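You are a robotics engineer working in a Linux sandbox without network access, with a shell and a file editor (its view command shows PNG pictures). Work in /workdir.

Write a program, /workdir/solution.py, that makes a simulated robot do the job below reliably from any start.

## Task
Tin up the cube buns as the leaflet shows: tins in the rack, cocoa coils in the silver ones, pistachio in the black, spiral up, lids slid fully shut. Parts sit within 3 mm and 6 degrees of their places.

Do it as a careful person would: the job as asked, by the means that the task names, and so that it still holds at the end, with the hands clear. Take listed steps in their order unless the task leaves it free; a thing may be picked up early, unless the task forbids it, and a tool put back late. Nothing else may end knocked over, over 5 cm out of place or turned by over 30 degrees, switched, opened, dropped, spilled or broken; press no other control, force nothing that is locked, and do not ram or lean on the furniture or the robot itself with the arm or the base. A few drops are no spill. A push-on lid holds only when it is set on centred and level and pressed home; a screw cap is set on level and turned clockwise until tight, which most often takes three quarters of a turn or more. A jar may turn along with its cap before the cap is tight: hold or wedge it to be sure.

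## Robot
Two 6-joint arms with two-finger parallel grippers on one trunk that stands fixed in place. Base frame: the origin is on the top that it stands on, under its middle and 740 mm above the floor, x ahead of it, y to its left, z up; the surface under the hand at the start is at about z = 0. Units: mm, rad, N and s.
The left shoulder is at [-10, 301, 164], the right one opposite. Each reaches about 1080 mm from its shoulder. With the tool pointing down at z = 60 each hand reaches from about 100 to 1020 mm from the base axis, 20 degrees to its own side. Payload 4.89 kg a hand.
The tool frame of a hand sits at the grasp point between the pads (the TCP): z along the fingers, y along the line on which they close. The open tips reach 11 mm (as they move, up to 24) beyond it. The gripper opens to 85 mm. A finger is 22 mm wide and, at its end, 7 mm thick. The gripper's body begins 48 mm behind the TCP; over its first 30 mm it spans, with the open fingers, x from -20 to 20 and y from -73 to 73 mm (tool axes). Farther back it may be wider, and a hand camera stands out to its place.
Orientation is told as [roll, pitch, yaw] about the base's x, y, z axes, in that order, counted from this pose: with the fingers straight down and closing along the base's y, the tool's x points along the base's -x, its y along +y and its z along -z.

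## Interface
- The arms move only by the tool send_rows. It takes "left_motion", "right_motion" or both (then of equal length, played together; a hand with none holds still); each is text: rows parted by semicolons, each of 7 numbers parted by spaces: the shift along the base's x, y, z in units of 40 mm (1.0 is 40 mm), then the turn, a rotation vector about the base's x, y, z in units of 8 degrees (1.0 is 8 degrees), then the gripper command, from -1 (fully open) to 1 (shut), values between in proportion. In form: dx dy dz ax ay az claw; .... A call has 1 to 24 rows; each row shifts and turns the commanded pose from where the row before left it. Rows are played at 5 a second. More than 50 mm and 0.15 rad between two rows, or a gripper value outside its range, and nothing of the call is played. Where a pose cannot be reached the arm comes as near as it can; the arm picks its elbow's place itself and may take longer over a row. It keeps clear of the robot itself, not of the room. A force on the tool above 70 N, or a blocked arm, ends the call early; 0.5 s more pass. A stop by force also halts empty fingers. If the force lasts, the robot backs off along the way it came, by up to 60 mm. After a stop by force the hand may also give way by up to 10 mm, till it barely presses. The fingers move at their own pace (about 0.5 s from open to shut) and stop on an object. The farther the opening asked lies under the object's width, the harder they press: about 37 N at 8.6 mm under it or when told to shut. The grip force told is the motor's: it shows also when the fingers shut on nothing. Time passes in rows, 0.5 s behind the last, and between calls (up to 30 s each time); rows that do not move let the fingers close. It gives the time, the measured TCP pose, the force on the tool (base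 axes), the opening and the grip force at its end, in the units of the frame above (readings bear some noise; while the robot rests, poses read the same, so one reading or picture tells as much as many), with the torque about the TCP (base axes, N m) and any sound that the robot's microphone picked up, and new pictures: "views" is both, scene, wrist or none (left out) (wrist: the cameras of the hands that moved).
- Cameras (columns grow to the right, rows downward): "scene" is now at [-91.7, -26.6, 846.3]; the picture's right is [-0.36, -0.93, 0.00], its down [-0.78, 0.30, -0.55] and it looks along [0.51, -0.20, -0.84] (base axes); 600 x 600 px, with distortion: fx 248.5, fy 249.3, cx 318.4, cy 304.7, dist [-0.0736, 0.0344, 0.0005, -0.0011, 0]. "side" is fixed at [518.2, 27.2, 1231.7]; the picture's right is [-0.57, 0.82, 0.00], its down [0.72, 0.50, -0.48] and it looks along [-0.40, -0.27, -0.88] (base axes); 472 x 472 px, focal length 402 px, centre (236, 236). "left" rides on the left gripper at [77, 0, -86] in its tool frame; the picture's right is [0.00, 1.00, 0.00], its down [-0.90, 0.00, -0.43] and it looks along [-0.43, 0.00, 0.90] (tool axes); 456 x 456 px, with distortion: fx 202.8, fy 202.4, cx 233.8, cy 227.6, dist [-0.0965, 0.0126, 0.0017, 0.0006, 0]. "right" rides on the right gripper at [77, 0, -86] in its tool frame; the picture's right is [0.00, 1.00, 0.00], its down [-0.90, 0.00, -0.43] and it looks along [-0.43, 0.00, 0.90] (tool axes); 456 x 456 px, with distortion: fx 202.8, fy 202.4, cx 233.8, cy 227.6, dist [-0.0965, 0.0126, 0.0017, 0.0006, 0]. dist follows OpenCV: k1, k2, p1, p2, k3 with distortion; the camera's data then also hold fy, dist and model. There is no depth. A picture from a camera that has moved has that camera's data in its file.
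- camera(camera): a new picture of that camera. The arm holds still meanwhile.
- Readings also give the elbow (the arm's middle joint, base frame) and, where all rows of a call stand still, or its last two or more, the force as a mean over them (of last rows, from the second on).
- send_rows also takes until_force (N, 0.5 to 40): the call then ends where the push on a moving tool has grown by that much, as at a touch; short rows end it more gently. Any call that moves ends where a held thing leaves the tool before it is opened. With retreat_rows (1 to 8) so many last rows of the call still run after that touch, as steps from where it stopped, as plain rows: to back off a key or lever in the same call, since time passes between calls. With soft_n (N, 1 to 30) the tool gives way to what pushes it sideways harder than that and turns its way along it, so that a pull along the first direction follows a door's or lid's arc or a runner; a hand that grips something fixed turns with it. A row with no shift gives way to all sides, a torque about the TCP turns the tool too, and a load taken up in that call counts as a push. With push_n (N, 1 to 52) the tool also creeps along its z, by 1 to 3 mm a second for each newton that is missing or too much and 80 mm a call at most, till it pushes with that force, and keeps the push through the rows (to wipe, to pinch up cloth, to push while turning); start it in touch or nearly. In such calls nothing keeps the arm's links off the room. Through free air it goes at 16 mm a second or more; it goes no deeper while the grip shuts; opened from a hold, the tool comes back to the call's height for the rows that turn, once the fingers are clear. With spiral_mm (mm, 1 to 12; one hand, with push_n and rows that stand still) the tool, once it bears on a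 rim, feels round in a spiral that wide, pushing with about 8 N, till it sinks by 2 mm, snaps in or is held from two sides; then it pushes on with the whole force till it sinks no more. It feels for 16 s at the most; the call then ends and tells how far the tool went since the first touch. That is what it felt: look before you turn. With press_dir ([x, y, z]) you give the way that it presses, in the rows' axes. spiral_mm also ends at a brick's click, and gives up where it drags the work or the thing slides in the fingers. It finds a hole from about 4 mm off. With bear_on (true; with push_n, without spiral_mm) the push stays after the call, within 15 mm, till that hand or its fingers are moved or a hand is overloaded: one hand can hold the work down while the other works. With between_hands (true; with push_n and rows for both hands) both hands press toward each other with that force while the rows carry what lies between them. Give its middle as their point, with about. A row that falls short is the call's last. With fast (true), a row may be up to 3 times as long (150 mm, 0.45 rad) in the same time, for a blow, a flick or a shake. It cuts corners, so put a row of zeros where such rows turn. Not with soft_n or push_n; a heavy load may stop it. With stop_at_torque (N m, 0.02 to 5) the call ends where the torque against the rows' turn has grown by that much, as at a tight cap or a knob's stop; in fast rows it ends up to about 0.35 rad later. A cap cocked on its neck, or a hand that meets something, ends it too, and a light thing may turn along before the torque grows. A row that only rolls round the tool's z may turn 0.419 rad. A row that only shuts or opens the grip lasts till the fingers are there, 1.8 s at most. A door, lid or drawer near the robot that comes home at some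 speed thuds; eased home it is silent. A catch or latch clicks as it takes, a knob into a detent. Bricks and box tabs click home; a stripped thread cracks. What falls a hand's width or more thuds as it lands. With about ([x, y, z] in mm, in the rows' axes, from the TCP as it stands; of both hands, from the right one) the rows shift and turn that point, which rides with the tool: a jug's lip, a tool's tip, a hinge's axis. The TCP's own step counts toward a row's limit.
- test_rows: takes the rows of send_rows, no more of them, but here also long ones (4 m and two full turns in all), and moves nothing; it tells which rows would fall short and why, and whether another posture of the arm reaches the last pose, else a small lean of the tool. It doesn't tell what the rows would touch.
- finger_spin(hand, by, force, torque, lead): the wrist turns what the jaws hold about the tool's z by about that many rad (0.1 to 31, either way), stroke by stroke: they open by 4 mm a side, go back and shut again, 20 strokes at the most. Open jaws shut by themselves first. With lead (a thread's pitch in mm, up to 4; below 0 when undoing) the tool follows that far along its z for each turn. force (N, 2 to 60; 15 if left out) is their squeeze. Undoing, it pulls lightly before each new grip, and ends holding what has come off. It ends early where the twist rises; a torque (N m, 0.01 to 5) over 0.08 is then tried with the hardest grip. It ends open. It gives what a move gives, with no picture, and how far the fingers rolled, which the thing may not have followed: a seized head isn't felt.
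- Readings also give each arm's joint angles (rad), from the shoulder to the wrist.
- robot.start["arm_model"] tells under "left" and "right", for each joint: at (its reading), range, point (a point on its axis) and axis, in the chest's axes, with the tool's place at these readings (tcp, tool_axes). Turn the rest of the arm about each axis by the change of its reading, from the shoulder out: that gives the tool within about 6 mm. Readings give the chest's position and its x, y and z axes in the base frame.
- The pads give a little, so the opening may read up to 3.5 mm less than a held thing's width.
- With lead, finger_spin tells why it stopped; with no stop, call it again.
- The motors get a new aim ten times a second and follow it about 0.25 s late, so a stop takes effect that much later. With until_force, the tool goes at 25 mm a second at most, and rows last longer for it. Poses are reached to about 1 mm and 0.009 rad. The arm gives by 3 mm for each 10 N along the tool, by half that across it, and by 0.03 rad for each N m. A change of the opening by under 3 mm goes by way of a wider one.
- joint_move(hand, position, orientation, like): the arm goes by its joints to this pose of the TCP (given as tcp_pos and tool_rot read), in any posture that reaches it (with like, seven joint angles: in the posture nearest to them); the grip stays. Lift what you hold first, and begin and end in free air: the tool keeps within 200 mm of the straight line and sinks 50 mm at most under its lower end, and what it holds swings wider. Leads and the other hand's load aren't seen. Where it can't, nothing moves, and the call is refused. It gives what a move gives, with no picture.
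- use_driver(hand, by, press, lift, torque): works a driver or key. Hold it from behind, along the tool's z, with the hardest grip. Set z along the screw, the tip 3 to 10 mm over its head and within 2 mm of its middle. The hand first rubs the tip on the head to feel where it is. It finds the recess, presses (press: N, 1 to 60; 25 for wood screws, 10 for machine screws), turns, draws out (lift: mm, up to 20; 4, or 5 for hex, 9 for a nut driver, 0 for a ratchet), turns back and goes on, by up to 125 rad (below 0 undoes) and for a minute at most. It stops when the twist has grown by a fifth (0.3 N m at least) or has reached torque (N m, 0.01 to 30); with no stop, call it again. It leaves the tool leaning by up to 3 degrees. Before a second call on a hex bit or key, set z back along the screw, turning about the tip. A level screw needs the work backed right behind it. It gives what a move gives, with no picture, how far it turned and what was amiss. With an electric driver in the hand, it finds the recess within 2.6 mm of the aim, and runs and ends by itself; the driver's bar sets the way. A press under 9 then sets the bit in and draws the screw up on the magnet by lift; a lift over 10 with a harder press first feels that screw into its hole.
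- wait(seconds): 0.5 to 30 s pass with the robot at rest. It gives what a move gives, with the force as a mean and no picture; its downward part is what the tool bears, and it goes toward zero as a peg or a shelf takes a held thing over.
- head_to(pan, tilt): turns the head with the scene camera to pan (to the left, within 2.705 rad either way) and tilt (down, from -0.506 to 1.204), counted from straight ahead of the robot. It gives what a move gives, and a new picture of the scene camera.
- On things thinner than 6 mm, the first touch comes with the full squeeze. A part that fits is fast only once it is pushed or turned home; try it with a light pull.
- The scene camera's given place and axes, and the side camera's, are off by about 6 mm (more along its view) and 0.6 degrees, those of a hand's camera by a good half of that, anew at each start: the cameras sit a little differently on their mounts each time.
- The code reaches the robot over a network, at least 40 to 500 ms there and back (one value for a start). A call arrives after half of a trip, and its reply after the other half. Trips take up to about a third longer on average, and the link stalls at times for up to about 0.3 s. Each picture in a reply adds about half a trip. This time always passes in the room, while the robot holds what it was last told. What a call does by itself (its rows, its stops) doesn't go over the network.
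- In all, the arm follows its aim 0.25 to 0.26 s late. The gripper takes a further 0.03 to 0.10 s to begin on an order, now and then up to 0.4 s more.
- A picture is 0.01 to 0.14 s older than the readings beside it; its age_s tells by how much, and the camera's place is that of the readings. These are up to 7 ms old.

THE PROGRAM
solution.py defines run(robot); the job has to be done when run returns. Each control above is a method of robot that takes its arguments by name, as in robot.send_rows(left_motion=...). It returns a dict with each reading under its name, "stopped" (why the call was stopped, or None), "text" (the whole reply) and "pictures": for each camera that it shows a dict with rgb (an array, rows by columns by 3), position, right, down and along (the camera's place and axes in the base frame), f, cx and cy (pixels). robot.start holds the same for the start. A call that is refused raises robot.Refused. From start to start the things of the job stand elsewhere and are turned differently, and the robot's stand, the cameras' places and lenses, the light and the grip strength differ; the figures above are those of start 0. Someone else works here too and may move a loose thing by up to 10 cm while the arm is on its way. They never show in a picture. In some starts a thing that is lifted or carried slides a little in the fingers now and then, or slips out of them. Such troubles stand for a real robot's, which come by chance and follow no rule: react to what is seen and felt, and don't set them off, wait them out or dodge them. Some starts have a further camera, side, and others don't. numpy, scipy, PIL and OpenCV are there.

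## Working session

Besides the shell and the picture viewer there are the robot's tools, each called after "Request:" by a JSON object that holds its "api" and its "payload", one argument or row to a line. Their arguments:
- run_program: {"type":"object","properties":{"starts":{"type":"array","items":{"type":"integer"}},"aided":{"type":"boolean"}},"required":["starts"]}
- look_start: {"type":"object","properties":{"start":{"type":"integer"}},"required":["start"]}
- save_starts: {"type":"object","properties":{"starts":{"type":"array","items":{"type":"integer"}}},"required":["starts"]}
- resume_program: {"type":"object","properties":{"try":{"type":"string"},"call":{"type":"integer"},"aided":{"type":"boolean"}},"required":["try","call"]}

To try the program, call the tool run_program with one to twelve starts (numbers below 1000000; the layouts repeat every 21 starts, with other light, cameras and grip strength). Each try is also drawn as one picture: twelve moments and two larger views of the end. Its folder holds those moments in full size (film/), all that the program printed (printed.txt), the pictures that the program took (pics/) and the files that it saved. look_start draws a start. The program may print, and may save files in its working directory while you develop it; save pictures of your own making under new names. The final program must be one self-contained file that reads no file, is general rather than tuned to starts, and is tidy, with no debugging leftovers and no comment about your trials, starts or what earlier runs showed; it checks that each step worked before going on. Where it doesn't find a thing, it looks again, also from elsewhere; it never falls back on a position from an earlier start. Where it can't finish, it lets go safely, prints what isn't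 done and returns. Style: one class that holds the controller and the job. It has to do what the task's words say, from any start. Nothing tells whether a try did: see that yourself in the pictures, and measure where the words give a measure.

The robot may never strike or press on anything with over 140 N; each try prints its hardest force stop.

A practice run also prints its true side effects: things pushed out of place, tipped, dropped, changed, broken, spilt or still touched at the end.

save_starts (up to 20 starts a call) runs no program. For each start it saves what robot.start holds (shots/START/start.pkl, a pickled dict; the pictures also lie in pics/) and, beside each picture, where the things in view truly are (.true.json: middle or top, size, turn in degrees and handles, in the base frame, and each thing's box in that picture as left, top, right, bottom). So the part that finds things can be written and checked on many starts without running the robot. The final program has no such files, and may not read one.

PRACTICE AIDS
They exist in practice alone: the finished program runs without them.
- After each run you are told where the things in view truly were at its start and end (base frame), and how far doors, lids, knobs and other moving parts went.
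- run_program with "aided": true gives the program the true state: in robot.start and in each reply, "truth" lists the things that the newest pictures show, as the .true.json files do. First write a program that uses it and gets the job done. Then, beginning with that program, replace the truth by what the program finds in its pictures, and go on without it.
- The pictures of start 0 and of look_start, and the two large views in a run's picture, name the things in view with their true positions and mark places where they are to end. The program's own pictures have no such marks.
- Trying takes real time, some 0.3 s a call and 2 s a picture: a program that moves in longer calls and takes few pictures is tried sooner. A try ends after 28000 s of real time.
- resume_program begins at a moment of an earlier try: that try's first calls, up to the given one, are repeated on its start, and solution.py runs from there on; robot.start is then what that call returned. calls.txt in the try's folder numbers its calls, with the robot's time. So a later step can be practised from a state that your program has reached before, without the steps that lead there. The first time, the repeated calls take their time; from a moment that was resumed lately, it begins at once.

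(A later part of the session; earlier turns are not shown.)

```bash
                    rows.append((offset, strength, size(slope), effect.reshape(-1, 18) * spread,
                                 np.full(len(middle), self.sharpness[view.hand])))
            if not rows:
                return 0.0
            offset, strength, scale, effect, usual = map(np.concatenate, zip(*rows))
            step = np.zeros(18)
            for share in np.geomspace(0.7, 0.2, 8):
                blur = np.hypot(0.6, scale * width * share)
                match = strength * np.exp(-0.5 * ((offset - (effect @ step)[:, None]) / blur[:, None]) ** 2)
                weight = match.sum(1) / (match.sum(1) + 0.2) / (2 * blur) ** 2
                target = (match * offset).sum(1) / (match.sum(1) + 1e-9)
                step = np.linalg.solve(effect.T * weight @ effect + np.eye(18), effect.T @ (weight * target) - total)
            total += step
            move, *mounts = (at(*twist[:3]) @ turned(*twist[3:]) for twist in (step * spread).reshape(3, 6))
            for thing in group:
                thing.pose = pivot @ move @ inverse(pivot) @ thing.pose
            for hand, mount in zip(HANDS, mounts):
                self.mount[hand] = self.mount[hand] @ mount
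        return match.max(1).sum() / (usual.sum() + 3)

    def fit_best(self, part, guesses, views, play, **how):
        """Fit a part from each guess and keep the best result; the first guess is favoured a little."""
        results = []
        for part.pose in guesses:
            results.append((self.fit([part], views, play, **how) + 0.03 * (not results), part.pose))
        score, part.pose = max(results, key=lambda result: result[0])
        return score

    def spiral(self, pose, view, span=6):
        """How clearly a view shows a spiral on top of a coil in this pose, and how far off its middle is."""
        x, y = np.mgrid[-16:16.1:0.5, -16:16.1:0.5]
        wave = (np.exp(1j * (2 * np.pi * np.hypot(x, y) / SPIRAL_PITCH + np.arctan2(y, x))) * (np.hypot(x, y) < 16)).astype(np.complex64)
        x, y = np.mgrid[-16 - span:16.1 + span:0.5, -16 - span:16.1 + span:0.5]
        pixels = self.pixels(view, apply(pose, np.dstack([x, y, 0 * x + SPIRAL_HEIGHT])))
        top = np.log(self.sample(view.image, pixels).sum(2, dtype=np.float32) + 20)
        top = np.clip(top - cv2.GaussianBlur(top, (0, 0), 7), -0.3, 0.3)
        real, imaginary, power = (cv2.matchTemplate(a, b.copy(), cv2.TM_CCORR)
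                                  for a, b in ((top, wave.real), (top, wave.imag), (top * top + 0.001, abs(wave))))
        match = np.dstack([real, imaginary]) / np.sqrt(power * abs(wave).sum() / 2)[..., None]
        match = cv2.resize(match, None, fx=5, fy=5, interpolation=cv2.INTER_CUBIC) @ (1, 1j)
        peak = np.unravel_index(abs(match).argmax(), match.shape)
        eccentric = 0.45 * np.exp(1j * (np.angle(match[peak]) - 0.45))
        return abs(match[peak]), np.array(peak) / 10 - 0.2 - span - (eccentric.real, eccentric.imag)

    def spirals(self, coil, pose, views):
        """The spiral's clearness and offset in each view that faces the coil's top."""
        top = apply(pose, [(0, 0, SPIRAL_HEIGHT)])
        return [self.spiral(pose, view) for view in views
                if (self.eye(view) - top[0]) @ pose[:3, 2] > 0.25 * size(self.eye(view) - top[0]) and self.shows(view, top, coil)[0]]

    def orient(self, coil, views):
        """Turn a coil's pose so that its top is where the views show the spiral, or away from a plain end."""
        ends = [coil.pose, coil.pose @ about(MIDDLE["coil"], turned(x=180))]
        seen = [self.spirals(coil, pose, views) for pose in ends]
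        end = int(np.argmax([max([clear for clear, _ in found], default=0.45) for found in seen]))
        coil.pose = ends[end]
        offsets = [offset for clear, offset in seen[end] if clear > 0.55]
        if offsets:
            x, y = np.degrees(np.mean(offsets, 0) / (SPIRAL_HEIGHT - MIDDLE["coil"][2]))
            coil.pose = coil.pose @ about(MIDDLE["coil"], turned(-y, x))

    def locate(self, part, views, guesses=None):
        """Fit a loose part freely; one that is nearly level, or nearly on the table, is taken to be so."""
        self.fit_best(part, guesses or [part.pose], views, FREE, reach=4)
        if part.kind == "coil":
            self.orient(part, views)
        if tilt(part.pose) < (7 if part.kind == "coil" else 2.5):
            part.pose = about(centre(part), turned(*-split(part.pose)[0])) @ part.pose
            if abs(part.pose[2, 3]) < 2:
                part.pose = at_height(part.pose, 0)
                return self.fit([part], views, SLIDING, 2)
        return self.fit([part], views, SHIFTING, 2)

    def tint(self, part, views):
        """How much lighter and how much greener than the table a part's top is."""
        spread, z = (4.0, RIM + 1) if part.kind == "tin" else (2.0, 20)
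        points = apply(part.pose, [(x * spread, y * spread, z) for x, y in product(range(-5, 6), repeat=2)])
        colours = [np.log((self.sample(view.image, self.pixels(view, points)) + 4.0) / view.table)[self.shows(view, points, part)]
                   for view in views]
        red, green, blue = np.concatenate(colours + [np.zeros((1, 3))]).T
        return np.median(red + green + blue) / 3, np.median(green - red)

    def level_edges(self, views, z, low, shape):
        """Directions of the edges that the views agree on in a level plane, as doubled angles, and how well it was seen."""
        grid = np.dstack([*(np.indices(shape) * CELL + low[:, None, None]), np.full(shape, z)]).astype(np.float32)
        field, count = np.zeros(shape + (2,), np.float32), np.full(shape, 0.25, np.float32)
        for view in views:
            eye = self.eye(view)
            span = 1.45 * (eye[2] - z)
            box = tuple(slice(*np.clip((eye[k] - low[k] + (-span, span)) / CELL, 0, shape[k]).astype(int)) for k in (0, 1))
            if min(grid[box].shape[:2]) > 3:
                pixels = self.pixels(view, grid[box])
                flat = self.sample(view.image, pixels).astype(np.float32)
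                a, b = (cv2.Sobel(flat, -1, k, 1 - k, scale=0.125) for k in (0, 1))
                aa, bb, ab, light = (np.einsum("ijk,ijk->ij", *pair) for pair in ((a, a), (b, b), (a, b), (flat, flat)))
                weight = self.sample(view.clear, pixels) * np.clip(2.5 - 2.5 * size(grid[box][..., :2] - eye[:2]) / span, 0, 1)
                field[box] += np.dstack([bb - aa, -2 * ab]) * (weight / (aa + bb + (0.06 * (np.sqrt(light) + 30)) ** 2))[..., None]
                count[box] += weight
        return cv2.GaussianBlur(field / count[..., None], (0, 0), 0.7).transpose(2, 0, 1).copy(), count

    def candidates(self, kind, rests, views, low, high, count):
        """For each way to lie, the poses between two corners in which a thing's top edges fit the views best."""
        margin = 90 if kind in ("rack", "leaflet") else 25
        low, inner = np.array(low, float), (np.subtract(high, low) / CELL).astype(int)
        planes, found = {}, []
        for rest, yaws in rests:
            eye = apply(inverse(rest), (0.1, 0.1, 900))
            middle, half = edges(kind, eye)
            keep = self.unhidden(eye, middle, at(), OPAQUE.get(kind, []) * (kind != "coil"))
            middle, half = apply(rest, middle), half @ rest[:3, :3].T
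            keep &= (abs(half[:, 2]) < 0.5 * size(half)) & (middle[:, 2] < 150)
            middle, half, levels = middle[keep], half[keep], (middle[keep, 2] / 4).round() * 4
            for z in set(levels) - set(planes):
                planes[z] = self.level_edges(views, z, low - margin * CELL, tuple(inner + 2 * margin))[0]
            best, turn = np.full(inner, -1, np.float32), np.zeros(inner)
            for yaw in yaws:
                score = np.zeros(inner, np.float32)
                cells = (apply(at(yaw=yaw), middle)[:, :2] / CELL).round().astype(int) + margin
                for (i, j), z, angle in zip(cells, levels, 2 * (np.arctan2(half[:, 1], half[:, 0]) + np.radians(yaw))):
                    for plane, share in zip(planes[z], (np.cos(angle), np.sin(angle))):
                        cv2.scaleAdd(plane[i:i + inner[0], j:j + inner[1]], share / len(middle), score, score)
                turn[score > best] = yaw
                best = np.maximum(best, score)
            peaks = sorted(map(tuple, np.argwhere((best == maximum_filter(best, 15)) & (best > 0.1))), key=lambda peak: -best[peak])
            poses = (at(*low + np.multiply(peak, CELL), yaw=turn[peak]) @ rest for peak in peaks[:40])
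            found += [pose for pose in poses if kind not in KINDS or self.vacant(kind, pose)][:count]
        return found

    # ---------------------------------------------------------------- Knowing where things are

    def parts(self, kind):
        return [thing for thing in self.things if thing.kind == kind]

    def filling(self, kind, slot):
        return next((part for part in self.parts(kind) if part.slot == slot), None)

    def forget(self, part):
        self.things = [thing for thing in self.things if thing is not part]

    def room(self, points, skip=()):
        """Distances from the points to the nearest thing but those skipped; negative inside one."""
        boxes = [(t.pose, *box) for t in self.things if not any(t is s for s in skip) for box in BULK[t.kind]]
        poses, low, high = map(np.array, zip(*boxes))
        local = (np.asarray(points) - poses[:, None, :3, 3]) @ poses[:, :3, :3]
        out = np.maximum(low[:, None] - local, local - high[:, None])
        return (size(np.maximum(out, 0)) + np.minimum(out.max(2), 0)).min(0)

    def vacant(self, kind, pose):
        """Whether a part could lie like this without being inside something known."""
        return self.room(apply(pose, 0.7 * corners(*BULK[kind]) + 0.3 * np.array(MIDDLE[kind]))).min() > 0 \
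            and self.room([apply(pose, MIDDLE[kind])])[0] > 0

    def nearest(self, views, point, count=6):
        return sorted(views, key=lambda view: size((self.eye(view) - point)[:2]))[:count]

    def look_from(self, poses, height=0.0, count=None):
        """Views from those of the poses that the working hand can get to."""
        views = []
        for pose in poses:
            if len(views) != count and np.isfinite(self.strain(self.hand, pose, OPEN, (), 12)) and self.reachable(pose, height):
                self.travel(pose, height, gap=OPEN)
                views.append(self.look())
        return views

    def look_round(self, point, height, offsets, count):
        """Views with a point at these offsets from the hand, which is turned as little as need be."""
        roll = self.roll(self.hand, self.aim[self.hand])
        turns = [self.aim[self.hand]] + [self.posed((*point[:2], height), roll=r) for r in (roll, *sorted((0, 60, -60, 130, -130), key=lambda r: abs(r - roll)))]
        poses = []
        for turn, (x, y) in product(turns[tilt(turns[0] @ DOWN) > 20:], offsets):
            ahead = at(*point[:2], height, split(turn @ DOWN)[1]) @ at(x, y)
            poses.append(at(*ahead[:3, 3] - turn[:3, 3]) @ turn)
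        return self.look_from(poses, min(height, 140), count)

    def survey(self, hand, shift=0.0):
        self.use(hand)
        return self.look_from([at(x - shift, SIDE[hand] * (y - shift), ABOVE_ALL, SIDE[hand] * yaw) @ DOWN for x, y, yaw in SURVEY], ABOVE_ALL)

    def find_leaflets(self, views):
        """Leaflets stand at the back, at this station and the next ones; low moves keep in front of them."""
        found = [Record(kind="leaflet", pose=pose, slot=None)
                 for pose in self.candidates("leaflet", RESTS["leaflet"], views, (380, -1100), (640, 1100), 20)]
        scores = [self.fit([leaflet], self.nearest(views, centre(leaflet), 8), SLIDING, 16) for leaflet in found]
        for score, leaflet in sorted(zip(scores, found), key=lambda pair: -pair[0]):
            if score > GOOD and all(size(centre(leaflet) - centre(other)) > 400 for other in self.parts("leaflet")):
                self.things.append(leaflet)
        if self.parts("leaflet"):
            self.safe_x = min(440, *(apply(t.pose, (x, 0, 0))[0] - 30 for t in self.parts("leaflet") for x in (-210, 210)))

    def assembly(self):
        return [self.rack] + [thing for thing in self.things if thing.slot is not None]

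    def move_rack(self, pose):
        move = pose @ inverse(self.rack.pose)
        for thing in self.assembly():
            thing.pose = move @ thing.pose

    def find_rack(self, views):
        """Search the views for the rack and what is in it; returns whether it was found."""
        results = []
        for pose in self.candidates("rack", RESTS["rack"], views, (40, -560), (450, 560), 4):
            if not self.rack:
                self.rack = Record(kind="rack", pose=pose, slot=None)
                self.things.append(self.rack)
            self.move_rack(pose)
            results.append((self.fit(self.assembly(), self.nearest(views, centre(self.rack)), SLIDING, 6), self.rack.pose))
        score, pose = max(results, key=lambda result: result[0], default=(0, None))
        if results:
            self.move_rack(pose)
        return score > 0.5

    def follow_rack(self, views, within=0.0):
        """Update the rack's place if it has shifted by more than so much; returns whether it is still about there."""
        if sum(len(self.visible(thing, view)[0]) for thing in self.assembly() for view in views) < 40:
            return True
        before = self.rack.pose
        score = self.fit(self.assembly(), views, (3, 3, 0, 0, 0, 1), 4)
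        if score < GOOD or max(size(((self.rack.pose - before) @ slot)[:3, 3]) for slot in SLOTS) < within:
            self.move_rack(before)
        return score >= GOOD

    def find_spots(self, views):
        """Bare places on the table where a part can be put down."""
        low = np.array([60.0, -520.0])
        field, seen = self.level_edges(views, 0, low, (160, 416))
        clutter = cv2.dilate(cv2.blur(np.hypot(*field), (5, 5)) + (seen < 1), cv2.getStructuringElement(cv2.MORPH_ELLIPSE, (45, 45)))
        for cell in sorted(product(range(24, 140, 6), range(24, 396, 6)), key=lambda cell: clutter[cell]):
            spot = low + np.multiply(cell, CELL)
            if clutter[cell] < 0.25 and all(size(spot - other) > 70 for other in self.spots):
                self.spots.append(spot)

    def discover(self, kind, views, low, high, rests, guesses=()):
        """Add the missing parts of a kind that the views show between two corners or near some guessed poses."""
        found = []
        for pose in self.candidates(kind, rests, views, low, high, 9 - len(self.parts(kind))) + list(guesses):
            part = Record(kind=kind, pose=pose, slot=None, sort=None)
            near = self.nearest(views, centre(part))
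            part.score = self.locate(part, near)
            part.light, green = self.tint(part, near)
            if kind == "coil":
                part.sort = int(green > 0)
                part.score *= 0.12 < green or -0.6 < green < -0.25
            found.append(part)
        new, missing = [], [sort for sort in (0, 1) for _ in range(2 - sum(part.sort == sort for part in self.parts(kind)))]
        for part in sorted(found, key=lambda part: -part.score):
            others = self.parts(kind)
            if part.score > GOOD and len(others) < 4 and all(size(centre(part) - centre(other)) > 25 for other in others) \
                    and (part.sort is None or sum(other.sort == part.sort for other in others) < 2):
                self.things.append(part)
                new.append(part)
        if kind == "tin":
            for sort, tin in zip(missing, sorted(new, key=lambda tin: -tin.light)):
                tin.sort = sort if len(new) == len(missing) else int(tin.light < -1.1)

    def rests(self, kind, *heights):
        return [(at(z=z) @ grounded(kind, about(MIDDLE[kind], turn)), yaws) for z in heights for turn, yaws in RESTS[kind]]

    def rack_guesses(self, kind, point):
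        """Poses in which a part that fell near a point may lie in or on the rack."""
        guesses = []
        for slot in range(4):
            tin = self.filling("tin", slot)
            seat = tin.pose if tin else self.rack.pose @ SLOTS[slot]
            if size(seat[:2, 3] - point[:2]) < 110 and not self.filling(kind, slot):
                if kind == "tin":
                    guesses += [seat, seat @ at(z=25)]
                elif kind == "coil":
                    guesses += [seat @ at(z=FLOOR)] + [seat @ at(x, 0, FLOOR, yaw) @ at(y=y) @ self.rests("coil", 0)[1][0] @ at()
                                                       for yaw, x, y in product(range(0, 180, 30), (0,), (-7, 0, 7))]
                else:
                    guesses += [seat @ at(0, y, LID_FOOT + z) for y, z in product(range(-48, 10, 6), (0, 5))]
        return guesses

    def seek(self, kind, point):
        """Look for a part that isn't where it was: nearby first, then all over the table."""
        self.read = self.robot.wait(seconds=1)
        views = self.look_round(point, 180, ((0, 0), (120, 0), (50, 100), (50, -100)), 4)
        if views:
            self.follow_rack(views, 1)
            self.discover(kind, views, point[:2] - 220, point[:2] + 220, self.rests(kind, 2), self.rack_guesses(kind, point))
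        if views and len(self.parts(kind)) < 4:
            self.discover(kind, views, point[:2] - 150, point[:2] + 150, self.rests(kind, 12, 28, 42, 58))
        for hand in (self.hand, HANDS[self.hand == "left"]):
            if len(self.parts(kind)) < 4:
                self.discover(kind, self.survey(hand, 50), (-60, -850), (680, 850), self.rests(kind, 2))

    def explore(self):
        """Find the rack, calibrate the cameras on it, and find everything else."""
        far, close = [], []
        for hand in HANDS:
            far += self.survey(hand)
            self.find_leaflets(far)
            if not close and not self.find_rack(far):
                far += self.survey(hand, 50)
                if not self.find_rack(far):
                    raise RuntimeError("the rack was not found")
            views = self.look_from([self.rack.pose @ at(x, y, 140, yaw) @ DOWN for x, y, yaw in RACK_VIEWS], 140)
            close += views
            for reach in (7, 2):
                self.fit([self.rack], far + close, SLIDING, reach, mount_play=MOUNT_PLAY)
            self.sharpness[hand] *= np.clip(self.fit([self.rack], [v for v in far + close if v.hand == hand], FIXED, 1), 0.6, 1.3)
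        for kind in KINDS:
            self.discover(kind, far, (-60, -850), (680, 850), self.rests(kind, 2 * (kind == "coil"))[:1])
        self.find_spots(far)

    # ---------------------------------------------------------------- Planning

    def grips(self, part):
        """Ways to hold an upright part: the tool's pose on it, the openings round it and a cost."""
        if part.kind == "tin":
            holds = [(0, 32, (0, 180), 70, 56, 0), (0, 34, (90, 270), 76, 64, 70), (-27, 36, (0, 180), 16, 2, 60), (27, 36, (0, 180), 16, 2, 60)]
        elif part.kind == "coil":
            holds = [(0, 17, range(0, 360, 30), 58, 42, 0)]
        else:
            holds = [(-30, 9.5, (0, 180), 18, 3, 0), (0, 1.5, (90, 270), 80, 70, 50)]
        grips = []
        for (y, tips, yaws, wide, width, cost), lean in product(holds, (0, -15, 15, -30, 30, -45, 45)):
            sine, cosine, tip = np.sin(np.radians(lean)), np.cos(np.radians(lean)), tip_reach(width)
            extra = abs(lean) * (part.kind == "coil")
            z = tips - extra / 6 + tip * cosine + 11 * abs(sine)
            grips += [Record(pose=at(0, y, z, yaw) @ at(x=0.6 * tip * sine) @ DOWN @ turned(y=lean), wide=wide, width=width, play=2.5,
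                             cost=cost + abs(lean) + extra) for yaw in yaws if width > 2 or abs(lean) < 40]
        return grips

    def strain(self, hand, pose, gap, skip, least=0.0):
        """Cost of a tool pose by reach, wrist roll and room; infinite where it won't do."""
        (bearing, radius), roll = self.bearing(hand, pose), abs(self.roll(hand, pose))
        if not 150 < radius < 905 or roll > 168:
            return np.inf
        across = at(yaw=bearing)[:3, 1]
        link = np.cross(pose[:3, 2], across)
        wrist = apply(pose, (0, 0, -WRIST))
        joint = wrist - WRIST_LINK * link / size(link)
        points = np.r_[apply(pose, hand_points(gap)), [wrist, joint, joint + SIDE[hand] * WRIST_OFFSET * across]]
        bulge = np.r_[np.zeros(len(points) - 3), [WRIST_RADIUS] * 3]
        room = (self.room(points, skip) - bulge).min()
        if room < least or (points[:, 2] - 1.6 * bulge).min() < 1:
            return np.inf
        failures = sum(h == hand and size((old - pose)[:2, 3]) < 20 and abs(old - pose)[:3, :3].max() < 0.2 for h, old in self.spoiled)
        return (max(0, 290 - radius) / 3 + max(0, radius - 840) / 3 + max(0, roll - 110) / 4 + roll / 40
                + 4 * max(0, 8 - room) + 0.6 * max(0, 30 - room) + 40 * failures)

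    def seat(self, kind, slot):
        """Pose in which a part arrives at a slot."""
        if kind == "tin":
            return self.rack.pose @ SLOTS[slot]
        return self.filling("tin", slot).pose @ (at(z=RIM - 15) if kind == "coil" else at(0, LID_START, LID_FOOT))

    def plans(self, part, grips, goals, known):
        """Ways for either hand to carry a part to one of the goals: (pose, slot, turn in the slot, cost)."""
        plans = []
        for hand, grip in product(HANDS, grips):
            pick = part.pose @ grip.pose
            cost = grip.cost + self.strain(hand, pick, grip.wide, [part]) + 25 * (hand != self.hand)
            for goal, slot, spin, extra in goals if np.isfinite(cost) else ():
                place = goal @ at(yaw=spin) @ grip.pose
                key = hand, (place.round(1) + 0.0).tobytes()
                if key not in known:
                    skip = [part] + [thing for thing in self.things if slot is not None and thing.slot == slot]
                    known[key] = self.strain(hand, place, grip.width + 8, skip)
                if np.isfinite(known[key]):
                    plans.append(Record(part=part, hand=hand, grip=grip, pick=pick, place=place, goal=goal, slot=slot, spin=spin,
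                                        cost=cost + known[key] + extra, held=inverse(grip.pose)))
        return plans

    def direct_plans(self, part, known):
        spins = {"tin": (0, 180), "coil": range(0, 360, 30), "lid": (0,)}[part.kind]
        return self.plans(part, self.grips(part), [(self.seat(part.kind, slot), slot, spin, 0) for slot in self.open_slots(part.kind)
                                                   if part.sort in (None, slot % 2) for spin in spins], known)

    def table_goals(self, part, pose, count):
        """A part tilted as in the pose, set down with any turn on the free spots nearest to the rack or the part."""
        spots = [spot for spot in self.spots if self.room([(*spot, 20)], [part])[0] > 55]
        spots.sort(key=lambda spot: size(spot - centre(part)[:2]) + size(spot - centre(self.rack)[:2]))
        pose = grounded(part.kind, at(*-apply(pose, MIDDLE[part.kind])) @ pose)
        return [at(*spot, yaw=yaw) @ pose for spot in spots[:count] for yaw in range(0, 360, 30)]

    def relay_plans(self, part, known):
        """Ways to put a part down where it is easier to take to a slot."""
        goals, before = [], part.pose
        for part.pose in self.table_goals(part, at(), 8):
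            goals.append((part.pose, None, 0, 100 + min([plan.cost for plan in self.direct_plans(part, known)], default=np.inf)))
        part.pose = before
        return self.plans(part, self.grips(part), [goal for goal in goals if np.isfinite(goal[3])], known)

    def righting_plans(self, part):
        """Ways to turn a tumbled part towards upright, about the level line on which the fingers close."""
        if part.kind == "coil":
            first = np.degrees(np.arctan2(*part.pose[1::-1, 2])) + 90
            pinches = [(at(yaw=first + yaw)[:3, 0], 42, 0) for yaw in range(0, 180, 30 if tilt(part.pose) > 150 else 180)]
        else:
            pinches = zip(part.pose[:3, :2].T, *(((60, 56), (30, 0)) if part.kind == "tin" else ((70, 63), (0, 120))))
        angle = tilt(part.pose) - 15 if tilt(part.pose) < 120 else 105 if part.kind == "lid" else 90
        plans = []
        for (line, width, cost), sign in product(pinches, (1, -1)):
            after = turned(*sign * angle * line) @ part.pose
            if abs(line[2]) < 0.35 and tilt(after) < tilt(part.pose) - 0.6 * angle:
                grips = []
                for share, side in product((0.3, 0.4, 0.5, 0.6, 0.7), (1, -1)):
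                    pose = at(*centre(part)) @ turned(*-sign * share * angle * line)
                    ahead = np.cross(side * line, -UP) / size(line[:2])
                    pose[:3, :3] = pose[:3, :3] @ np.transpose([ahead, side * line, np.cross(ahead, side * line)])
                    grips.append(Record(pose=inverse(part.pose) @ pose @ at(z=7 - tip_reach(width)), wide=min(OPEN, width + 18), width=width,
                                        play=6, cost=cost + abs(share - 0.5) * angle + tilt(after)))
                plans += self.plans(part, grips, [(goal, None, 0, 0) for goal in self.table_goals(part, after, 6)], {})
        return plans

    def high(self, plan):
        """Height of the tool at which the part in it clears the rack and all in it."""
        lift = 92 if plan.part.kind == "lid" else 72
        return lift + max(plan.grip.pose[2, 3], size(plan.grip.pose[:3, 3] - MIDDLE[plan.part.kind]) + 35 * (tilt(plan.part.pose) > 30))

    def first_reachable(self, plans):
        """The cheapest plan that the robot says it can reach; plans of like cost are tried hand by hand."""
        known, hand = {}, self.hand
        for plan in sorted(plans, key=lambda plan: (plan.cost // 60, plan.hand != hand, plan.cost)):
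            keys = [(plan.hand, (pose.round(1) + 0.0).tobytes()) for pose in (plan.pick, plan.place)]
            if len(known) < 150 and all(known.get(key, True) for key in keys):
                self.use(plan.hand)
                for key, pose in zip(keys, (plan.pick, plan.place)):
                    if key not in known:
                        known[key] = self.reachable(pose, self.high(plan))
                    if not known[key]:
                        self.spoiled.append((plan.hand, pose))
                        break
                else:
                    return plan
        return None

    def open_slots(self, kind):
        """Slots that wait for a part of this kind."""
        earlier = KINDS[:KINDS.index(kind)]
        return [slot for slot in range(4) if not self.filling(kind, slot) and all(self.filling(other, slot) for other in earlier)]

    def choose(self, kind):
        """The easiest next step with a part of this kind; one that lies on the rack comes first."""
        loose = [part for part in self.parts(kind) if part.slot is None
                 and any(part.sort in (None, slot % 2) for slot in self.open_slots(kind))]
        for parts in ([part for part in loose if centre(part)[2] > 45], loose):
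            upright, known = [part for part in parts if tilt(part.pose) < 30], {}
            direct = [plan for part in upright for plan in self.direct_plans(part, known)]
            plan = (self.first_reachable([plan for plan in direct if plan.cost < 130])
                    or self.first_reachable([plan for plan in direct if plan.cost >= 130]
                                            + [plan for part in upright for plan in self.relay_plans(part, known)])
                    or self.first_reachable([plan for part in parts if tilt(part.pose) >= 30 for plan in self.righting_plans(part)]))
            if plan:
                return plan
        return None

    # ---------------------------------------------------------------- Handling

    def inspect(self, plan):
        """Look at the part closely from two places and end over it; returns whether it is where it was thought to be."""
        part, high = plan.part, max(self.high(plan), plan.pick[2, 3] + 60)
        hover = at_height(plan.pick, high)
        ahead = at(yaw=split(hover @ DOWN)[1])
        shifts = [apply(ahead, shift) for shift in ((80, 0, 10), (30, 70, 10), (30, -70, 10), (-50, 0, 20), (0, 45, 20), (0, -45, 20))]
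        views = self.look_from([at(*shift) @ hover for shift in shifts], high, 1)
        self.travel(hover, high, gap=OPEN)
        views.append(self.look())
        return self.locate(part, views) > GOOD and self.fit([part], views[-1:], FIXED, 1) > 0.8 * GOOD

    def runner(self, lid):
        """The tin on whose flanges a lid lies, if there is one."""
        for tin in self.parts("tin"):
            local = inverse(tin.pose) @ lid.pose
            if tin.slot is not None and (abs(local[:3, 3] - (0, -20, LID_FOOT)) < (8, 38, 9)).all() and size(change(at(), local)[1]) < 15:
                return tin
        return None

    def holding(self, plan):
        return self.gap[self.hand] < plan.grip.width and abs(self.width() - plan.grip.width) < plan.grip.play + 1 and self.width() > 0.8

    def grasp(self, plan):
        """Take hold of a part from above and lift it."""
        part, grip = plan.part, plan.grip
        plan.pick = part.pose @ grip.pose
        self.go(at_height(plan.pick, max(plan.pick[2, 3] + 30, self.aim[self.hand][2, 3] - 25)), gap=grip.wide, rest=1)
        why = self.settle(plan.pick, 1.5)
        if why and size(change(self.tool(self.hand), plan.pick)[0]) > 4:
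            raise RuntimeError(why)
        self.go(gap=grip.width - 6 if part.kind == "coil" else 0, rest=1)
        if not self.holding(plan):
            self.go(gap=grip.wide, rest=1)
            raise RuntimeError("the fingers did not close on the part")
        tin = part.kind == "lid" and self.runner(part)
        if tin:
            back = LID_START - 12 - (inverse(tin.pose) @ part.pose)[1, 3]
            self.go(at(*back * tin.pose[:3, 1]) @ self.aim[self.hand], step=4, until_force=12)
        self.go(at_height(self.aim[self.hand], max(self.high(plan), plan.pick[2, 3] + 30)), step=25)

    def check_hold(self, plan):
        """See how the part sits in the fingers by now, and that the rack is still in its place."""
        part, view = plan.part, self.look()
        guesses = [view.tool @ at(x, 0, z) @ turned(y=turn) @ plan.held
                   for x, z, turn in ((0, 0, 0), (5, 0, 0), (-5, 0, 0), (0, 5, 0), (0, 0, 7), (0, 0, -7))]
        if part.kind == "coil":
            self.fit_best(part, guesses[:4], [view], (6, 1, 6, 0, 0, 0), axes=view.tool)
            self.orient(part, [view])
            score = self.fit([part], [view], (6, 1, 6, 0, 0, 0), 2, axes=view.tool)
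        else:
            score = self.fit_best(part, guesses, [view], IN_FINGERS, axes=view.tool)
        held = inverse(view.tool) @ part.pose
        turn = size(change(inverse(plan.grip.pose), held)[1])
        if not self.holding(plan) or score < 0.8 * GOOD or turn > 18:
            raise RuntimeError("the part has slipped")
        if part.kind == "coil" and turn < 6:
            held = about(apply(held, MIDDLE["coil"]), turned(*change(held, inverse(plan.grip.pose))[1])) @ held
        plan.held = held
        if not self.follow_rack([view], 1.5):
            self.rack.lost = True
            raise RuntimeError("the rack has moved")

    def aim_at(self, plan, y=0.0, z=0.0):
        """Tool pose that brings the held part to its seat, or this far from it."""
        return self.seat(plan.part.kind, plan.slot) @ at(0, y, z, plan.spin) @ inverse(plan.held)

    def release(self, plan, rise=50):
        self.go(gap=plan.grip.width + 10, rest=1)
        self.go(at(z=rise) @ self.aim[self.hand])

    def put_down(self, plan, place):
        """Lower the held part onto the table with the tool in this pose, and let go."""
        self.travel(at(z=25) @ place, self.high(plan))
        self.follow(at(z=8) @ place, until_force=4)
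        self.follow(at(z=-8) @ place, step=2, until_force=3)
        self.release(plan)

    def insert_tin(self, plan):
        self.travel(at_height(self.aim_at(plan), self.high(plan)), self.high(plan))
        for _ in range(3):
            self.check_hold(plan)
            self.go(self.aim_at(plan, z=58))
            self.settle(self.aim_at(plan, z=33))
            self.follow(self.aim_at(plan, z=-4), until_force=6)
            if self.tool(self.hand)[2, 3] < self.aim_at(plan, z=8)[2, 3]:
                return self.release(plan, 70)
            self.go(at_height(self.aim[self.hand], self.high(plan)))
        raise RuntimeError("the tin does not go into its pocket")

    def insert_coil(self, plan):
        """The fingers don't fit in beside the coil: they stop over the rim and ease open till it slides down."""
        self.travel(at_height(self.aim_at(plan), self.high(plan)), self.high(plan))
        for _ in range(3):
            self.check_hold(plan)
            low = self.aim_at(plan)
            low = at(z=self.filling("tin", plan.slot).pose[2, 3] + RIM + 2 - apply(low, hand_points(plan.grip.width))[:, 2].min()) @ low
            self.settle(at(z=20) @ low)
            self.settle(low)
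            if self.tool(self.hand)[2, 3] < low[2, 3] + 4:
                for slack in (-1.2, -0.5, 1):
                    self.follow(gap=plan.grip.width + slack, rest=3)
                    if self.read[self.hand + "_grip_force"] < 0.6:
                        break
                    self.follow(gap=plan.grip.width - 6, rest=1)
                return self.release(plan)
            self.go(at_height(self.aim[self.hand], self.high(plan)))
        raise RuntimeError("the coil does not go into its tin")

    def insert_lid(self, plan):
        """Lay the lid's lip on the near ends of the flanges and slide it along them to its stop."""
        self.travel(at_height(self.aim_at(plan, y=20), self.high(plan)), self.high(plan))
        self.go(self.aim_at(plan, 20, 20), self.aim_at(plan, z=16), until_force=6)
        for _ in range(3):
            self.check_hold(plan)
            self.settle(self.aim_at(plan, z=4), 0.6)
            touched = self.shift(z=-9, step=1, until_force=2.5)
            z = self.tool(self.hand)[2, 3] - self.aim_at(plan)[2, 3] + 0.3
            if touched and abs(z) < 4:
                jammed = any(self.follow(self.aim_at(plan, y, z), step=4, until_force=6) for y in (20, 44))
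                if not jammed:
                    self.follow(self.aim_at(plan, 52.5, z), step=1.5, until_force=9)
                    return self.release(plan)
            if not self.holding(plan):
                break
            self.follow(self.aim_at(plan, -8, z), step=4, until_force=12)
            self.go(self.aim_at(plan, -8, 16), self.aim_at(plan, z=16), until_force=8)
        raise RuntimeError("the lid does not slide on")

    def verify(self, part, slot):
        """Look at a part that was put into a slot and note whether it sits there; returns whether it was seen."""
        kind = part.kind
        self.forget(part)
        seat = self.rack.pose @ SLOTS[slot]
        offsets = ((77, 0), (25, 0), (60, 35), (60, -35)) if kind == "coil" else ((10, 0), (100, 0), (50, 60), (50, -60))
        views = self.look_round(seat[:3, 3], 140, offsets, 2)
        self.things.append(part)
        part.slot, part.pose = slot, seat if kind == "tin" else self.filling("tin", slot).pose @ at(z=FLOOR if kind == "coil" else LID_FOOT)
        self.follow_rack(views)
        part.slot, tin = None, self.filling("tin", slot)
        if kind == "coil":
            self.fit([tin], views, (2, 2, 0, 0, 0, 1), 2)
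            part.pose = tin.pose @ at(z=FLOOR)
            offsets = [offset for clear, offset in self.spirals(part, part.pose, views) if clear > 0.55]
            if not offsets:
                return False
            top = part.pose = part.pose @ at(*np.mean(offsets, 0))
            self.fit([part], views, (1, 1, 0, 0, 0, 0), 1.5)
            part.pose, part.slot = (part.pose + top) / 2, slot
            return True
        seat = self.rack.pose @ SLOTS[slot] if kind == "tin" else tin.pose @ at(z=LID_FOOT)
        guesses = [seat] + [seat @ at(0, y, z) for y, z in product((-5, 0, 5), (0, 4.5)) if kind == "lid" and (y or z)]
        score = self.fit_best(part, guesses, views, (4, 4, 3, 3, 3, 3))
        (x, y, z), turn = change(at(), inverse(seat) @ part.pose)
        if score > GOOD and abs(z) < 2.2 and size(turn) < 4.5 and abs(x) < 2.5 and (abs(y) < 2.5 if kind == "tin" else -1.2 < y < 3.5):
            part.pose, part.slot = seat @ at(x, y, 0, turn[2]), slot
        return score > GOOD

    def nudge(self, coil):
        """Drag a coil to the middle of its tin with the shut fingertips on its top."""
        tin = self.filling("tin", coil.slot)
        off = (coil.pose - tin.pose)[:2, 3]
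        top = at(*off / 2) @ tin.pose @ at(z=FLOOR + COIL_HEIGHT)
        grips = [Record(pose=at(0, 0, COIL_HEIGHT + 2 * abs(lean) / 15, yaw) @ DOWN @ turned(y=lean) @ at(z=-tip_reach(0)), cost=3 * abs(lean))
                 for yaw, lean in product(range(0, 360, 90), (0, -15, 15))]
        poses = [top @ at(z=-COIL_HEIGHT) @ grip.pose for grip in grips]
        plans = [Record(part=coil, hand=hand, grip=grip, pick=pose, place=pose,
                        cost=grip.cost + self.strain(hand, pose, 0, [tin, coil]) + 40 * (hand != self.hand)
                        + size(change(self.aim[hand], pose)[1]) / 20) for hand, (grip, pose) in product(HANDS, zip(grips, poses))]
        plan = self.first_reachable([plan for plan in plans if np.isfinite(plan.cost)])
        if not plan:
            raise RuntimeError("the coil can't be reached in its tin")
        self.travel(at(z=45) @ plan.pick, 110, gap=0, rest=2)
        self.settle(at(z=6) @ plan.pick, 1.5)
        self.shift(z=-11, step=10, until_force=3)
        self.follow(push_n=4, rest=3)
        self.shift(*-off, step=0.7, push_n=4, rest=1)
        self.go(at(z=70) @ self.aim[self.hand])

    def carry_out(self, plan):
        """Do one step; returns whether the part's place is known afterwards."""
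        part, before = plan.part, plan.part.pose
        if not self.inspect(plan):
            return False
        shift, turn = change(before, part.pose)
        if size(shift) > 8 or size(turn) > 15:
            return True
        self.grasp(plan)
        if plan.slot is None:
            self.put_down(plan, plan.place)
            part.pose = plan.goal
            return False
        getattr(self, "insert_" + part.kind)(plan)
        for attempt in range(5):
            if not self.verify(part, plan.slot):
                return False
            if part.kind != "coil" or attempt == 4 or size((part.pose - self.filling("tin", plan.slot).pose)[:2, 3]) < 1.7:
                return True
            self.nudge(part)

    def back_out(self, plan):
        """After a failed step: put back what is still in the hand, and rise. Returns where the part may be."""
        where = self.tool(self.hand)[:3, 3]
        if self.holding(plan):
            try:
                self.put_down(plan, plan.pick)
            except RuntimeError:
                if self.holding(plan):
                    self.shift(z=-self.aim[self.hand][2, 3], until_force=4)
            where = self.tool(self.hand)[:3, 3]
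        if self.gap[self.hand] < plan.grip.width and self.width() > 1:
            self.follow(gap=plan.grip.width + 10, rest=1)
        self.follow(at_height(self.aim[self.hand], max(140, where[2])))
        return where

    def fill(self, kind):
        """Put a part of this kind into every slot that waits for one."""
        searches = 0
        for _ in range(24):
            if not self.open_slots(kind):
                return
            plan = self.choose(kind)
            if not plan:
                searches += 1
                if searches > 2:
                    return
                for part in self.parts(kind):
                    if part.slot is None:
                        self.forget(part)
                self.seek(kind, centre(self.rack))
                continue
            try:
                if self.carry_out(plan):
                    continue
                where = centre(plan.part)
            except RuntimeError as trouble:
                print(f"{kind}: {trouble}")
                if "left the tool" not in str(trouble):
                    self.spoiled += [(plan.hand, plan.pick), (plan.hand, plan.place)]
                where = self.back_out(plan)
            self.forget(plan.part)
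            if getattr(self.rack, "lost", False):
                self.rack.lost = not self.find_rack(self.survey(self.hand))
            self.seek(kind, where)

    def work(self):
        try:
            for self.hand in HANDS:
                self.follow(at_height(self.aim[self.hand], ABOVE_ALL + 40))
            self.explore()
            for kind in KINDS:
                self.fill(kind)
        except (RuntimeError, self.robot.Refused) as trouble:
            print(f"Stopped: {trouble}")
        self.follow(at_height(self.aim[self.hand], max(180, self.aim[self.hand][2, 3])), gap=OPEN)
        undone = [f"{kind} {slot + 1}" for kind in KINDS for slot in range(4) if not self.filling(kind, slot)]
        print("Not in place: " + ", ".join(undone) if undone else "All four buns are tinned up.")


def run(robot):
    Baker(robot).work()
E
cat > dev.py <<'E'
"""Logging wrapper for development runs."""
import sys; sys.path.insert(0,'/workdir')
import importlib.util, pickle, time, traceback, shutil, os
from buns import *
import buns
cv2.setNumThreads(1)
np.set_printoptions(suppress=True,precision=1,linewidth=200)
NAME={'tin':'cube tin','coil':'dough coil','lid':'sliding lid','rack':'tin rack','leaflet':'leaflet'}
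def P(p): return f"({p[0,3]:.1f},{p[1,3]:.1f},{p[2,3]:.1f} y{split(p)[1]:.0f} t{tilt(p):.0f})"
class Proxy:
    def __init__(s,robot,dev): s.r=robot; s.d=dev; s.start=robot.start; s.Refused=robot.Refused
    def __getattr__(s,k): return getattr(s.r,k)
    def camera(s,camera):
        r=s.r.camera(camera=camera); p=dict(r['pictures'][camera]); p['png']=cv2.imencode('.png',p.pop('rgb'))[1]
        s.d.truth=r.get('truth',[])
        st=[f.name for f in traceback.extract_stack() if f.filename.endswith('buns.py')]
        tag=next((n for n in st[::-1] if n not in('look','look_from','look_round')),'')
        pickle.dump(dict(tag=tag,hand=camera,pic=p,truth=s.d.truth,read={k:v for k,v in s.d.read.items() if k not in('pictures','text','truth')},
            things=[dict(vars(t)) for t in s.d.things],mount=dict(s.d.mount),sharp=dict(s.d.sharpness),rig=s.d.rig),s.d.sf); s.d.sf.flush()
        s.d.n+=1
        return r
class Dev(Baker):
    n=0; truth=[]; depth=0; lastfit=0
    def __init__(s,robot):
        s.f=open('log.txt','w'); s.sf=open('shots.pkl','wb'); super().__init__(Proxy(robot,s))
    def log(s,*a): print(f"{s.read.get('time',0):.0f} #{s.n}",*a,file=s.f,flush=True)
    def err(s,part):
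        c=[t for t in s.truth if NAME[part.kind] in t['name']]
        if not c: return ''
        m=apply(part.pose,(0,0,{'tin':28,'coil':13.7,'lid':12.7,'rack':15}[part.kind]))
        t=min(c,key=lambda t:size(m-t['centre'])); return f"ERR{m-t['centre']} tilt{t['tilt']}"
    def fit(s,*a,**k):
        s.lastfit=super().fit(*a,**k); return s.lastfit
    def fit_best(s,*a,**k):
        s.lastfit=super().fit_best(*a,**k); return s.lastfit
    def follow(s,*a,**k):
        why=super().follow(*a,**k)
        if why:
            st=[f.name for f in traceback.extract_stack() if f.filename.endswith('buns.py')]
            s.log('    stop',st[-2:],why[:60],s.tool(s.hand)[:3,3],'F',np.array(s.read[s.hand+'_contact_force']),'w',s.width(),[v for k,v in s.read.items() if 'out of reach' in k])
        return why
    def explore(s):
        super().explore()
        s.log('EXPLORED sharp',s.sharpness,'mount',[np.r_[change(at(),m)] for m in s.mount.values()],'safe_x',round(s.safe_x),'spots',len(s.spots),'leaflets',[P(t.pose) for t in s.parts('leaflet')],'rack',P(s.rack.pose),'cpu',round(time.process_time()))
    def discover(s,kind,*a,**k):
        old=s.parts(kind); t0=time.process_time(); super().discover(kind,*a,**k)
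        s.log('  discover',kind,[f"{P(p.pose)} s{p.sort} q{p.score:.2f} l{p.light:.1f} {s.err(p) if len(old)>2 else ''}" for p in s.parts(kind) if not any(p is o for o in old)],'cpu',round(time.process_time()-t0,1))
    def choose(s,kind):
        t0=time.process_time(); p=super().choose(kind)
        if p: s.log('PLAN',kind,P(p.part.pose),'->',p.slot if p.slot is not None else P(p.goal),p.hand,'lean %.0f/%.0f'%(tilt(p.pick@DOWN),tilt(p.place@DOWN)),'w',p.grip.width,'cost',round(p.cost),'cpu',round(time.process_time()-t0,1))
        else: s.log('NO PLAN',kind)
        return p
    def locate(s,*a,**k):
        s.lastloc=super().locate(*a,**k); return s.lastloc
    def inspect(s,plan):
        b=plan.part.pose; r=super().inspect(plan); s.log('  inspect' if r else '  INSPECT FAILED',f'{s.lastloc:.2f} {s.lastfit:.2f}',P(plan.part.pose),change(b,plan.part.pose)[0],s.err(plan.part)); return r
    def follow_rack(s,views,within=0.0):
        s.pre=s.lastfit; b=s.rack.pose; s.lastfit=-1; r=super().follow_rack(views,within); s.rk=f"rack q{s.lastfit:.2f} {change(b,s.rack.pose)[0][:2]}"; return r
    def check_hold(s,plan):
        s.rk=''; s.pre=None
        try: super().check_hold(plan)
        finally:
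            d=change(inverse(plan.grip.pose),inverse(s.tool(s.hand))@plan.part.pose)
            s.log('  hold q%.2f'%(s.pre or s.lastfit),*d,'w',s.width(),s.rk,s.err(plan.part))
    def verify(s,part,slot):
        r=super().verify(part,slot); ref=s.rack.pose@SLOTS[slot] if part.kind=='tin' else s.filling('tin',slot).pose
        s.log('  verify' if r and part.slot is not None else '  VERIFY FAILED',part.kind,r,'q%.2f'%s.lastfit,*change(at(),inverse(ref)@part.pose),s.rk,s.err(part)); return r
    def nudge(s,coil): s.log('  nudge'); return super().nudge(coil)
    def seek(s,kind,point): s.log('SEEK',kind,point); return super().seek(kind,point)
    def back_out(s,plan): s.log('BACK OUT holding',s.holding(plan),sys.exc_info()[1]); return super().back_out(plan)
    def work(s):
        try: super().work()
        except Exception: s.log(traceback.format_exc()); raise
        finally: s.log('END cpu',round(time.process_time()))
def run(robot): Dev(robot).work()
E
cat > off.py <<'E'
import sys,pickle,json,time,glob
from buns import *
import buns
from mont import tile
from dev import P,NAME
np.set_printoptions(suppress=True,precision=2,linewidth=190)
CAM=at(77,0,-86); CAM[:3,:3]=np.array([[0,1,0],[-0.9023,0,-0.4311],[-0.4311,0,0.9023]]).T
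def load(run):
    S=[]; f=open(f'/workdir/runs/{run}/shots.pkl','rb')
    try:
        while 1: S.append(pickle.load(f))
    except EOFError: pass
    return S[0] if isinstance(S[0],list) else S
class Fake:
    Refused=ValueError
    def __init__(s,n=0): s.start=pickle.load(open(f'/workdir/shots/{n}/start.pkl','rb'))
    def camera(s,camera): return dict(pictures={camera:s.pic})
    def test_rows(s,**k): return dict(text='')
def baker(shot=None,n=0):
    e=Baker(Fake(n)); e.rig={h:inverse(CAM) for h in HANDS}
    if shot and 'mount' in shot:
        e.mount=dict(shot['mount']); e.sharpness=dict(shot['sharp']); e.rig=shot['rig']; e.things=[Record(**t) for t in shot['things']]
        e.rack=(e.parts('rack')+[None])[0]
    return e
def mkview(e,s):
    p=dict(s['pic']); p['rgb']=cv2.imdecode(p['png'],1); e.robot.pic=p; e.hand=s['hand']
    e.read=dict(e.read); e.read[e.hand+'_gripper_width']=s['read'].get(e.hand+'_gripper_width',85)
    v=e.look(); v.tag=s['tag']; v.truth=s.get('truth') or s['read'].get('truth'); v.rgb=p['rgb']; return v
def draw(e,v,things,sc=2,crop=None,gamma=1,text=''):
    im=v.rgb[:,:,::-1].copy()
    if gamma!=1: im=(255*(im/255.)**gamma).astype(np.uint8)
    o=np.zeros(2)
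    if crop:
        c=e.pixels(v,centre(things[0])); o=np.clip(c-crop,0,456-2*crop).astype(int); im=im[o[1]:o[1]+2*crop,o[0]:o[0]+2*crop]
    else: im=im[:370]
    im=cv2.resize(im,None,fx=sc,fy=sc,interpolation=cv2.INTER_CUBIC)
    for t in things:
        if t.kind not in MIDDLE: continue
        m,h=e.visible(t,v)
        for a,b in zip(m-h*.5,m+h*.5):
            q=(e.pixels(v,np.array([a,b]))-o+.5)*sc-.5
            cv2.line(im,tuple((q[0]*16).astype(int)),tuple((q[1]*16).astype(int)),(255,80,0),1,cv2.LINE_AA,4)
    cv2.putText(im,text,(3,14),0,.5,(255,0,255))
    return im
if __name__=='__main__':
    S=load(sys.argv[1]); sc=float(sys.argv[2]); cols=int(sys.argv[3]); idx=[]; ims=[]
    for a in sys.argv[4:]:
        if ':' in a: i,j=a.split(':'); idx+=range(int(i),min(int(j),len(S)))
        elif a.isdigit(): idx.append(int(a))
        else: idx+=[i for i,s in enumerate(S) if a in s['tag']]
    for i in idx:
        e=baker(S[min(i+1,len(S)-1)]); ims.append(draw(e,mkview(e,S[i]),[] if 'plain' in sys.argv else e.things,sc,text=f"{i} {S[i]['hand'][0]} {S[i]['tag']}"))
    tile(ims,cols)
E
cat > t12.py <<'E'
from off import *
import dev
for run in sys.argv[1:]:
    S=load(run); e=baker(None,int(run.split('start')[1])); t0=time.time()
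    e.survey=lambda h,shift=0:[mkview(e,s) for s in S if s['tag']=='survey' and s['hand']==h]
    e.look_from=lambda *a:[mkview(e,s) for s in S if s['tag']=='rack' and s['hand']==e.hand]
    e.use=lambda h:None
    e.explore(); print(run,e.sharpness,round(time.time()-t0,1),e.safe_x,[P(t.pose) for t in e.parts('leaflet')],np.array(e.spots).ravel().round())
    for k in KINDS: print('   ',[f"{P(p.pose)} s{p.sort} q{p.score:.2f} l{p.light:.1f}" for p in e.parts(k)])
    for k in KINDS:
        for i in range(4):
            t0=time.time(); p=e.choose(k)
            if not p: print('NO PLAN',k); break
            print(k,p.slot,p.hand[0],round(p.cost),round(time.time()-t0,1),end=' | ')
            if p.slot is None: p.part.pose=p.goal; continue
            p.part.slot=p.slot; p.part.pose=e.seat(k,p.slot)@(at(y=49) if k=='lid' else at(z=-37) if k=='coil' else at())
    print()
E
python t12.py 011_start0 014_start33 014_start31
```

```text
011_start0 {'left': np.float64(0.6423506160001144), 'right': np.float64(0.6214494293017467)} 13.3 440 ['(529.9,-130.6,0.0 y-88 t63)', '(529.5,664.8,0.0 y-90 t63)'] [ 405. -460.  360. -400.  375.  230.  135.   35.  180.  320.  120.  -40.]
    ['(93.4,-135.5,0.0 y167 t0) s1 q0.93 l-1.9', '(254.9,247.0,0.0 y37 t0) s0 q0.92 l-0.3', '(138.6,163.3,0.0 y101 t0) s1 q0.92 l-1.4', '(488.3,193.0,0.0 y79 t0) s0 q0.82 l-0.7']
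    ['(360.7,121.4,0.0 y-0 t0) s0 q1.09 l-0.7', '(291.9,-258.1,0.0 y-0 t0) s0 q0.98 l-0.5', '(467.0,74.7,0.0 y0 t0) s1 q0.81 l-0.1', '(436.5,-50.0,1.6 y1 t8) s1 q0.70 l-0.1']
    ['(114.6,-301.4,0.0 y-171 t0) sNone q0.86 l0.4', '(197.9,-641.7,0.0 y-59 t0) sNone q0.79 l0.4', '(247.4,-394.8,0.0 y153 t0) sNone q0.78 l0.2', '(341.3,-553.9,0.0 y-138 t0) sNone q0.76 l0.4']
tin 0 r 15 0.9 | tin 1 r 15 0.7 | tin 2 r 15 0.4 | tin 3 r 18 0.2 | coil 1 r 0 1.8 | coil 0 r 1 1.4 | coil 3 r 1 1.0 | coil 2 r 5 0.5 | lid 0 r 9 0.4 | lid 2 r 23 0.3 | lid 1 r 28 0.2 | lid 3 r 46 0.1 | 
014_start33 {'left': np.float64(0.5269459159020249), 'right': np.float64(0.5763602794424256)} 15.5 440 ['(510.0,-196.6,0.0 y-82 t63)', '(531.0,668.0,0.0 y-90 t63)'] [ 405. -460.  315.  245.  120.   80.  180.  335.  135.    5.]
    ['(486.9,122.7,0.0 y8 t0) s1 q0.97 l-2.2', '(376.8,122.2,0.0 y96 t0) s1 q0.87 l-1.7', '(180.9,220.5,0.0 y120 t0) s0 q0.83 l0.2', '(242.2,118.2,0.0 y14 t0) s0 q0.76 l-0.2']
    ['(392.5,-337.1,7.7 y-1 t0) s0 q0.84 l-0.7', '(374.9,-158.2,7.7 y1 t0) s0 q0.81 l-0.6', '(425.5,25.4,2.1 y0 t0) s1 q0.81 l-0.1', '(261.0,-446.1,0.0 y0 t0) s1 q0.80 l-0.2']
    ['(253.2,-554.1,0.0 y12 t0) sNone q0.81 l0.3', '(32.2,-258.7,-2.4 y1 t0) sNone q0.80 l0.2', '(136.9,-256.2,1.5 y8 t3) sNone q0.72 l0.3', '(90.6,-153.6,0.0 y127 t0) sNone q0.69 l0.3']
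tin 1 r 15 1.1 | tin 0 r 15 1.0 | tin 2 r 16 0.6 | tin 3 r 30 0.4 | coil 0 r 1 2.7 | coil 1 r 1 1.5 | coil 2 r 1 0.8 | coil 3 r 42 0.4 | lid 1 r 13 0.5 | lid 0 r 19 0.3 | lid 3 l 27 0.2 | lid 2 l 34 0.1 | 
014_start31 {'left': np.float64(0.6363450581621453), 'right': np.float64(0.6228385626000232)} 14.5 440 ['(529.9,915.8,0.0 y-90 t63)', '(513.6,59.6,0.0 y-90 t63)', '(530.7,-971.3,0.0 y-90 t63)'] [ 345. -400.  285. -355.  360. -325.  255. -430.  405. -445.  300.  455.  345.  -40.  210. -220.  120.  260.  120. -235.]
    ['(216.7,249.3,0.0 y166 t0) s1 q0.93 l-2.1', '(215.2,338.1,0.0 y82 t0) s1 q0.92 l-2.1', '(385.5,368.6,0.0 y93 t0) s0 q0.84 l-0.6', '(406.0,467.5,0.0 y16 t0) s0 q0.80 l-0.7']
    ['(455.0,83.9,9.1 y-0 t0) s0 q1.00 l-0.8', '(408.5,182.4,8.2 y-0 t0) s0 q0.96 l-0.7', '(236.6,165.2,0.0 y-0 t0) s1 q0.79 l-0.0', '(414.6,-114.4,0.0 y1 t0) s1 q0.75 l-0.2']
    ['(259.8,52.7,0.0 y37 t0) sNone q0.81 l0.6', '(173.9,-332.2,1.3 y110 t3) sNone q0.81 l0.0', '(316.5,-220.0,0.0 y165 t0) sNone q0.80 l0.6', '(262.3,-106.9,0.0 y113 t0) sNone q0.79 l0.6']
tin 3 r 14 0.8 | tin 0 r 19 0.8 | tin 1 r 34 0.5 | tin 2 r 96 0.2 | coil 3 r 0 2.6 | coil 0 r 5 2.0 | coil 2 r 5 1.1 | coil 1 r 9 0.6 | lid 3 r 2 0.7 | lid 0 r 22 0.5 | lid 2 r 53 0.3 | lid 1 l 67 0.1 | 
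```

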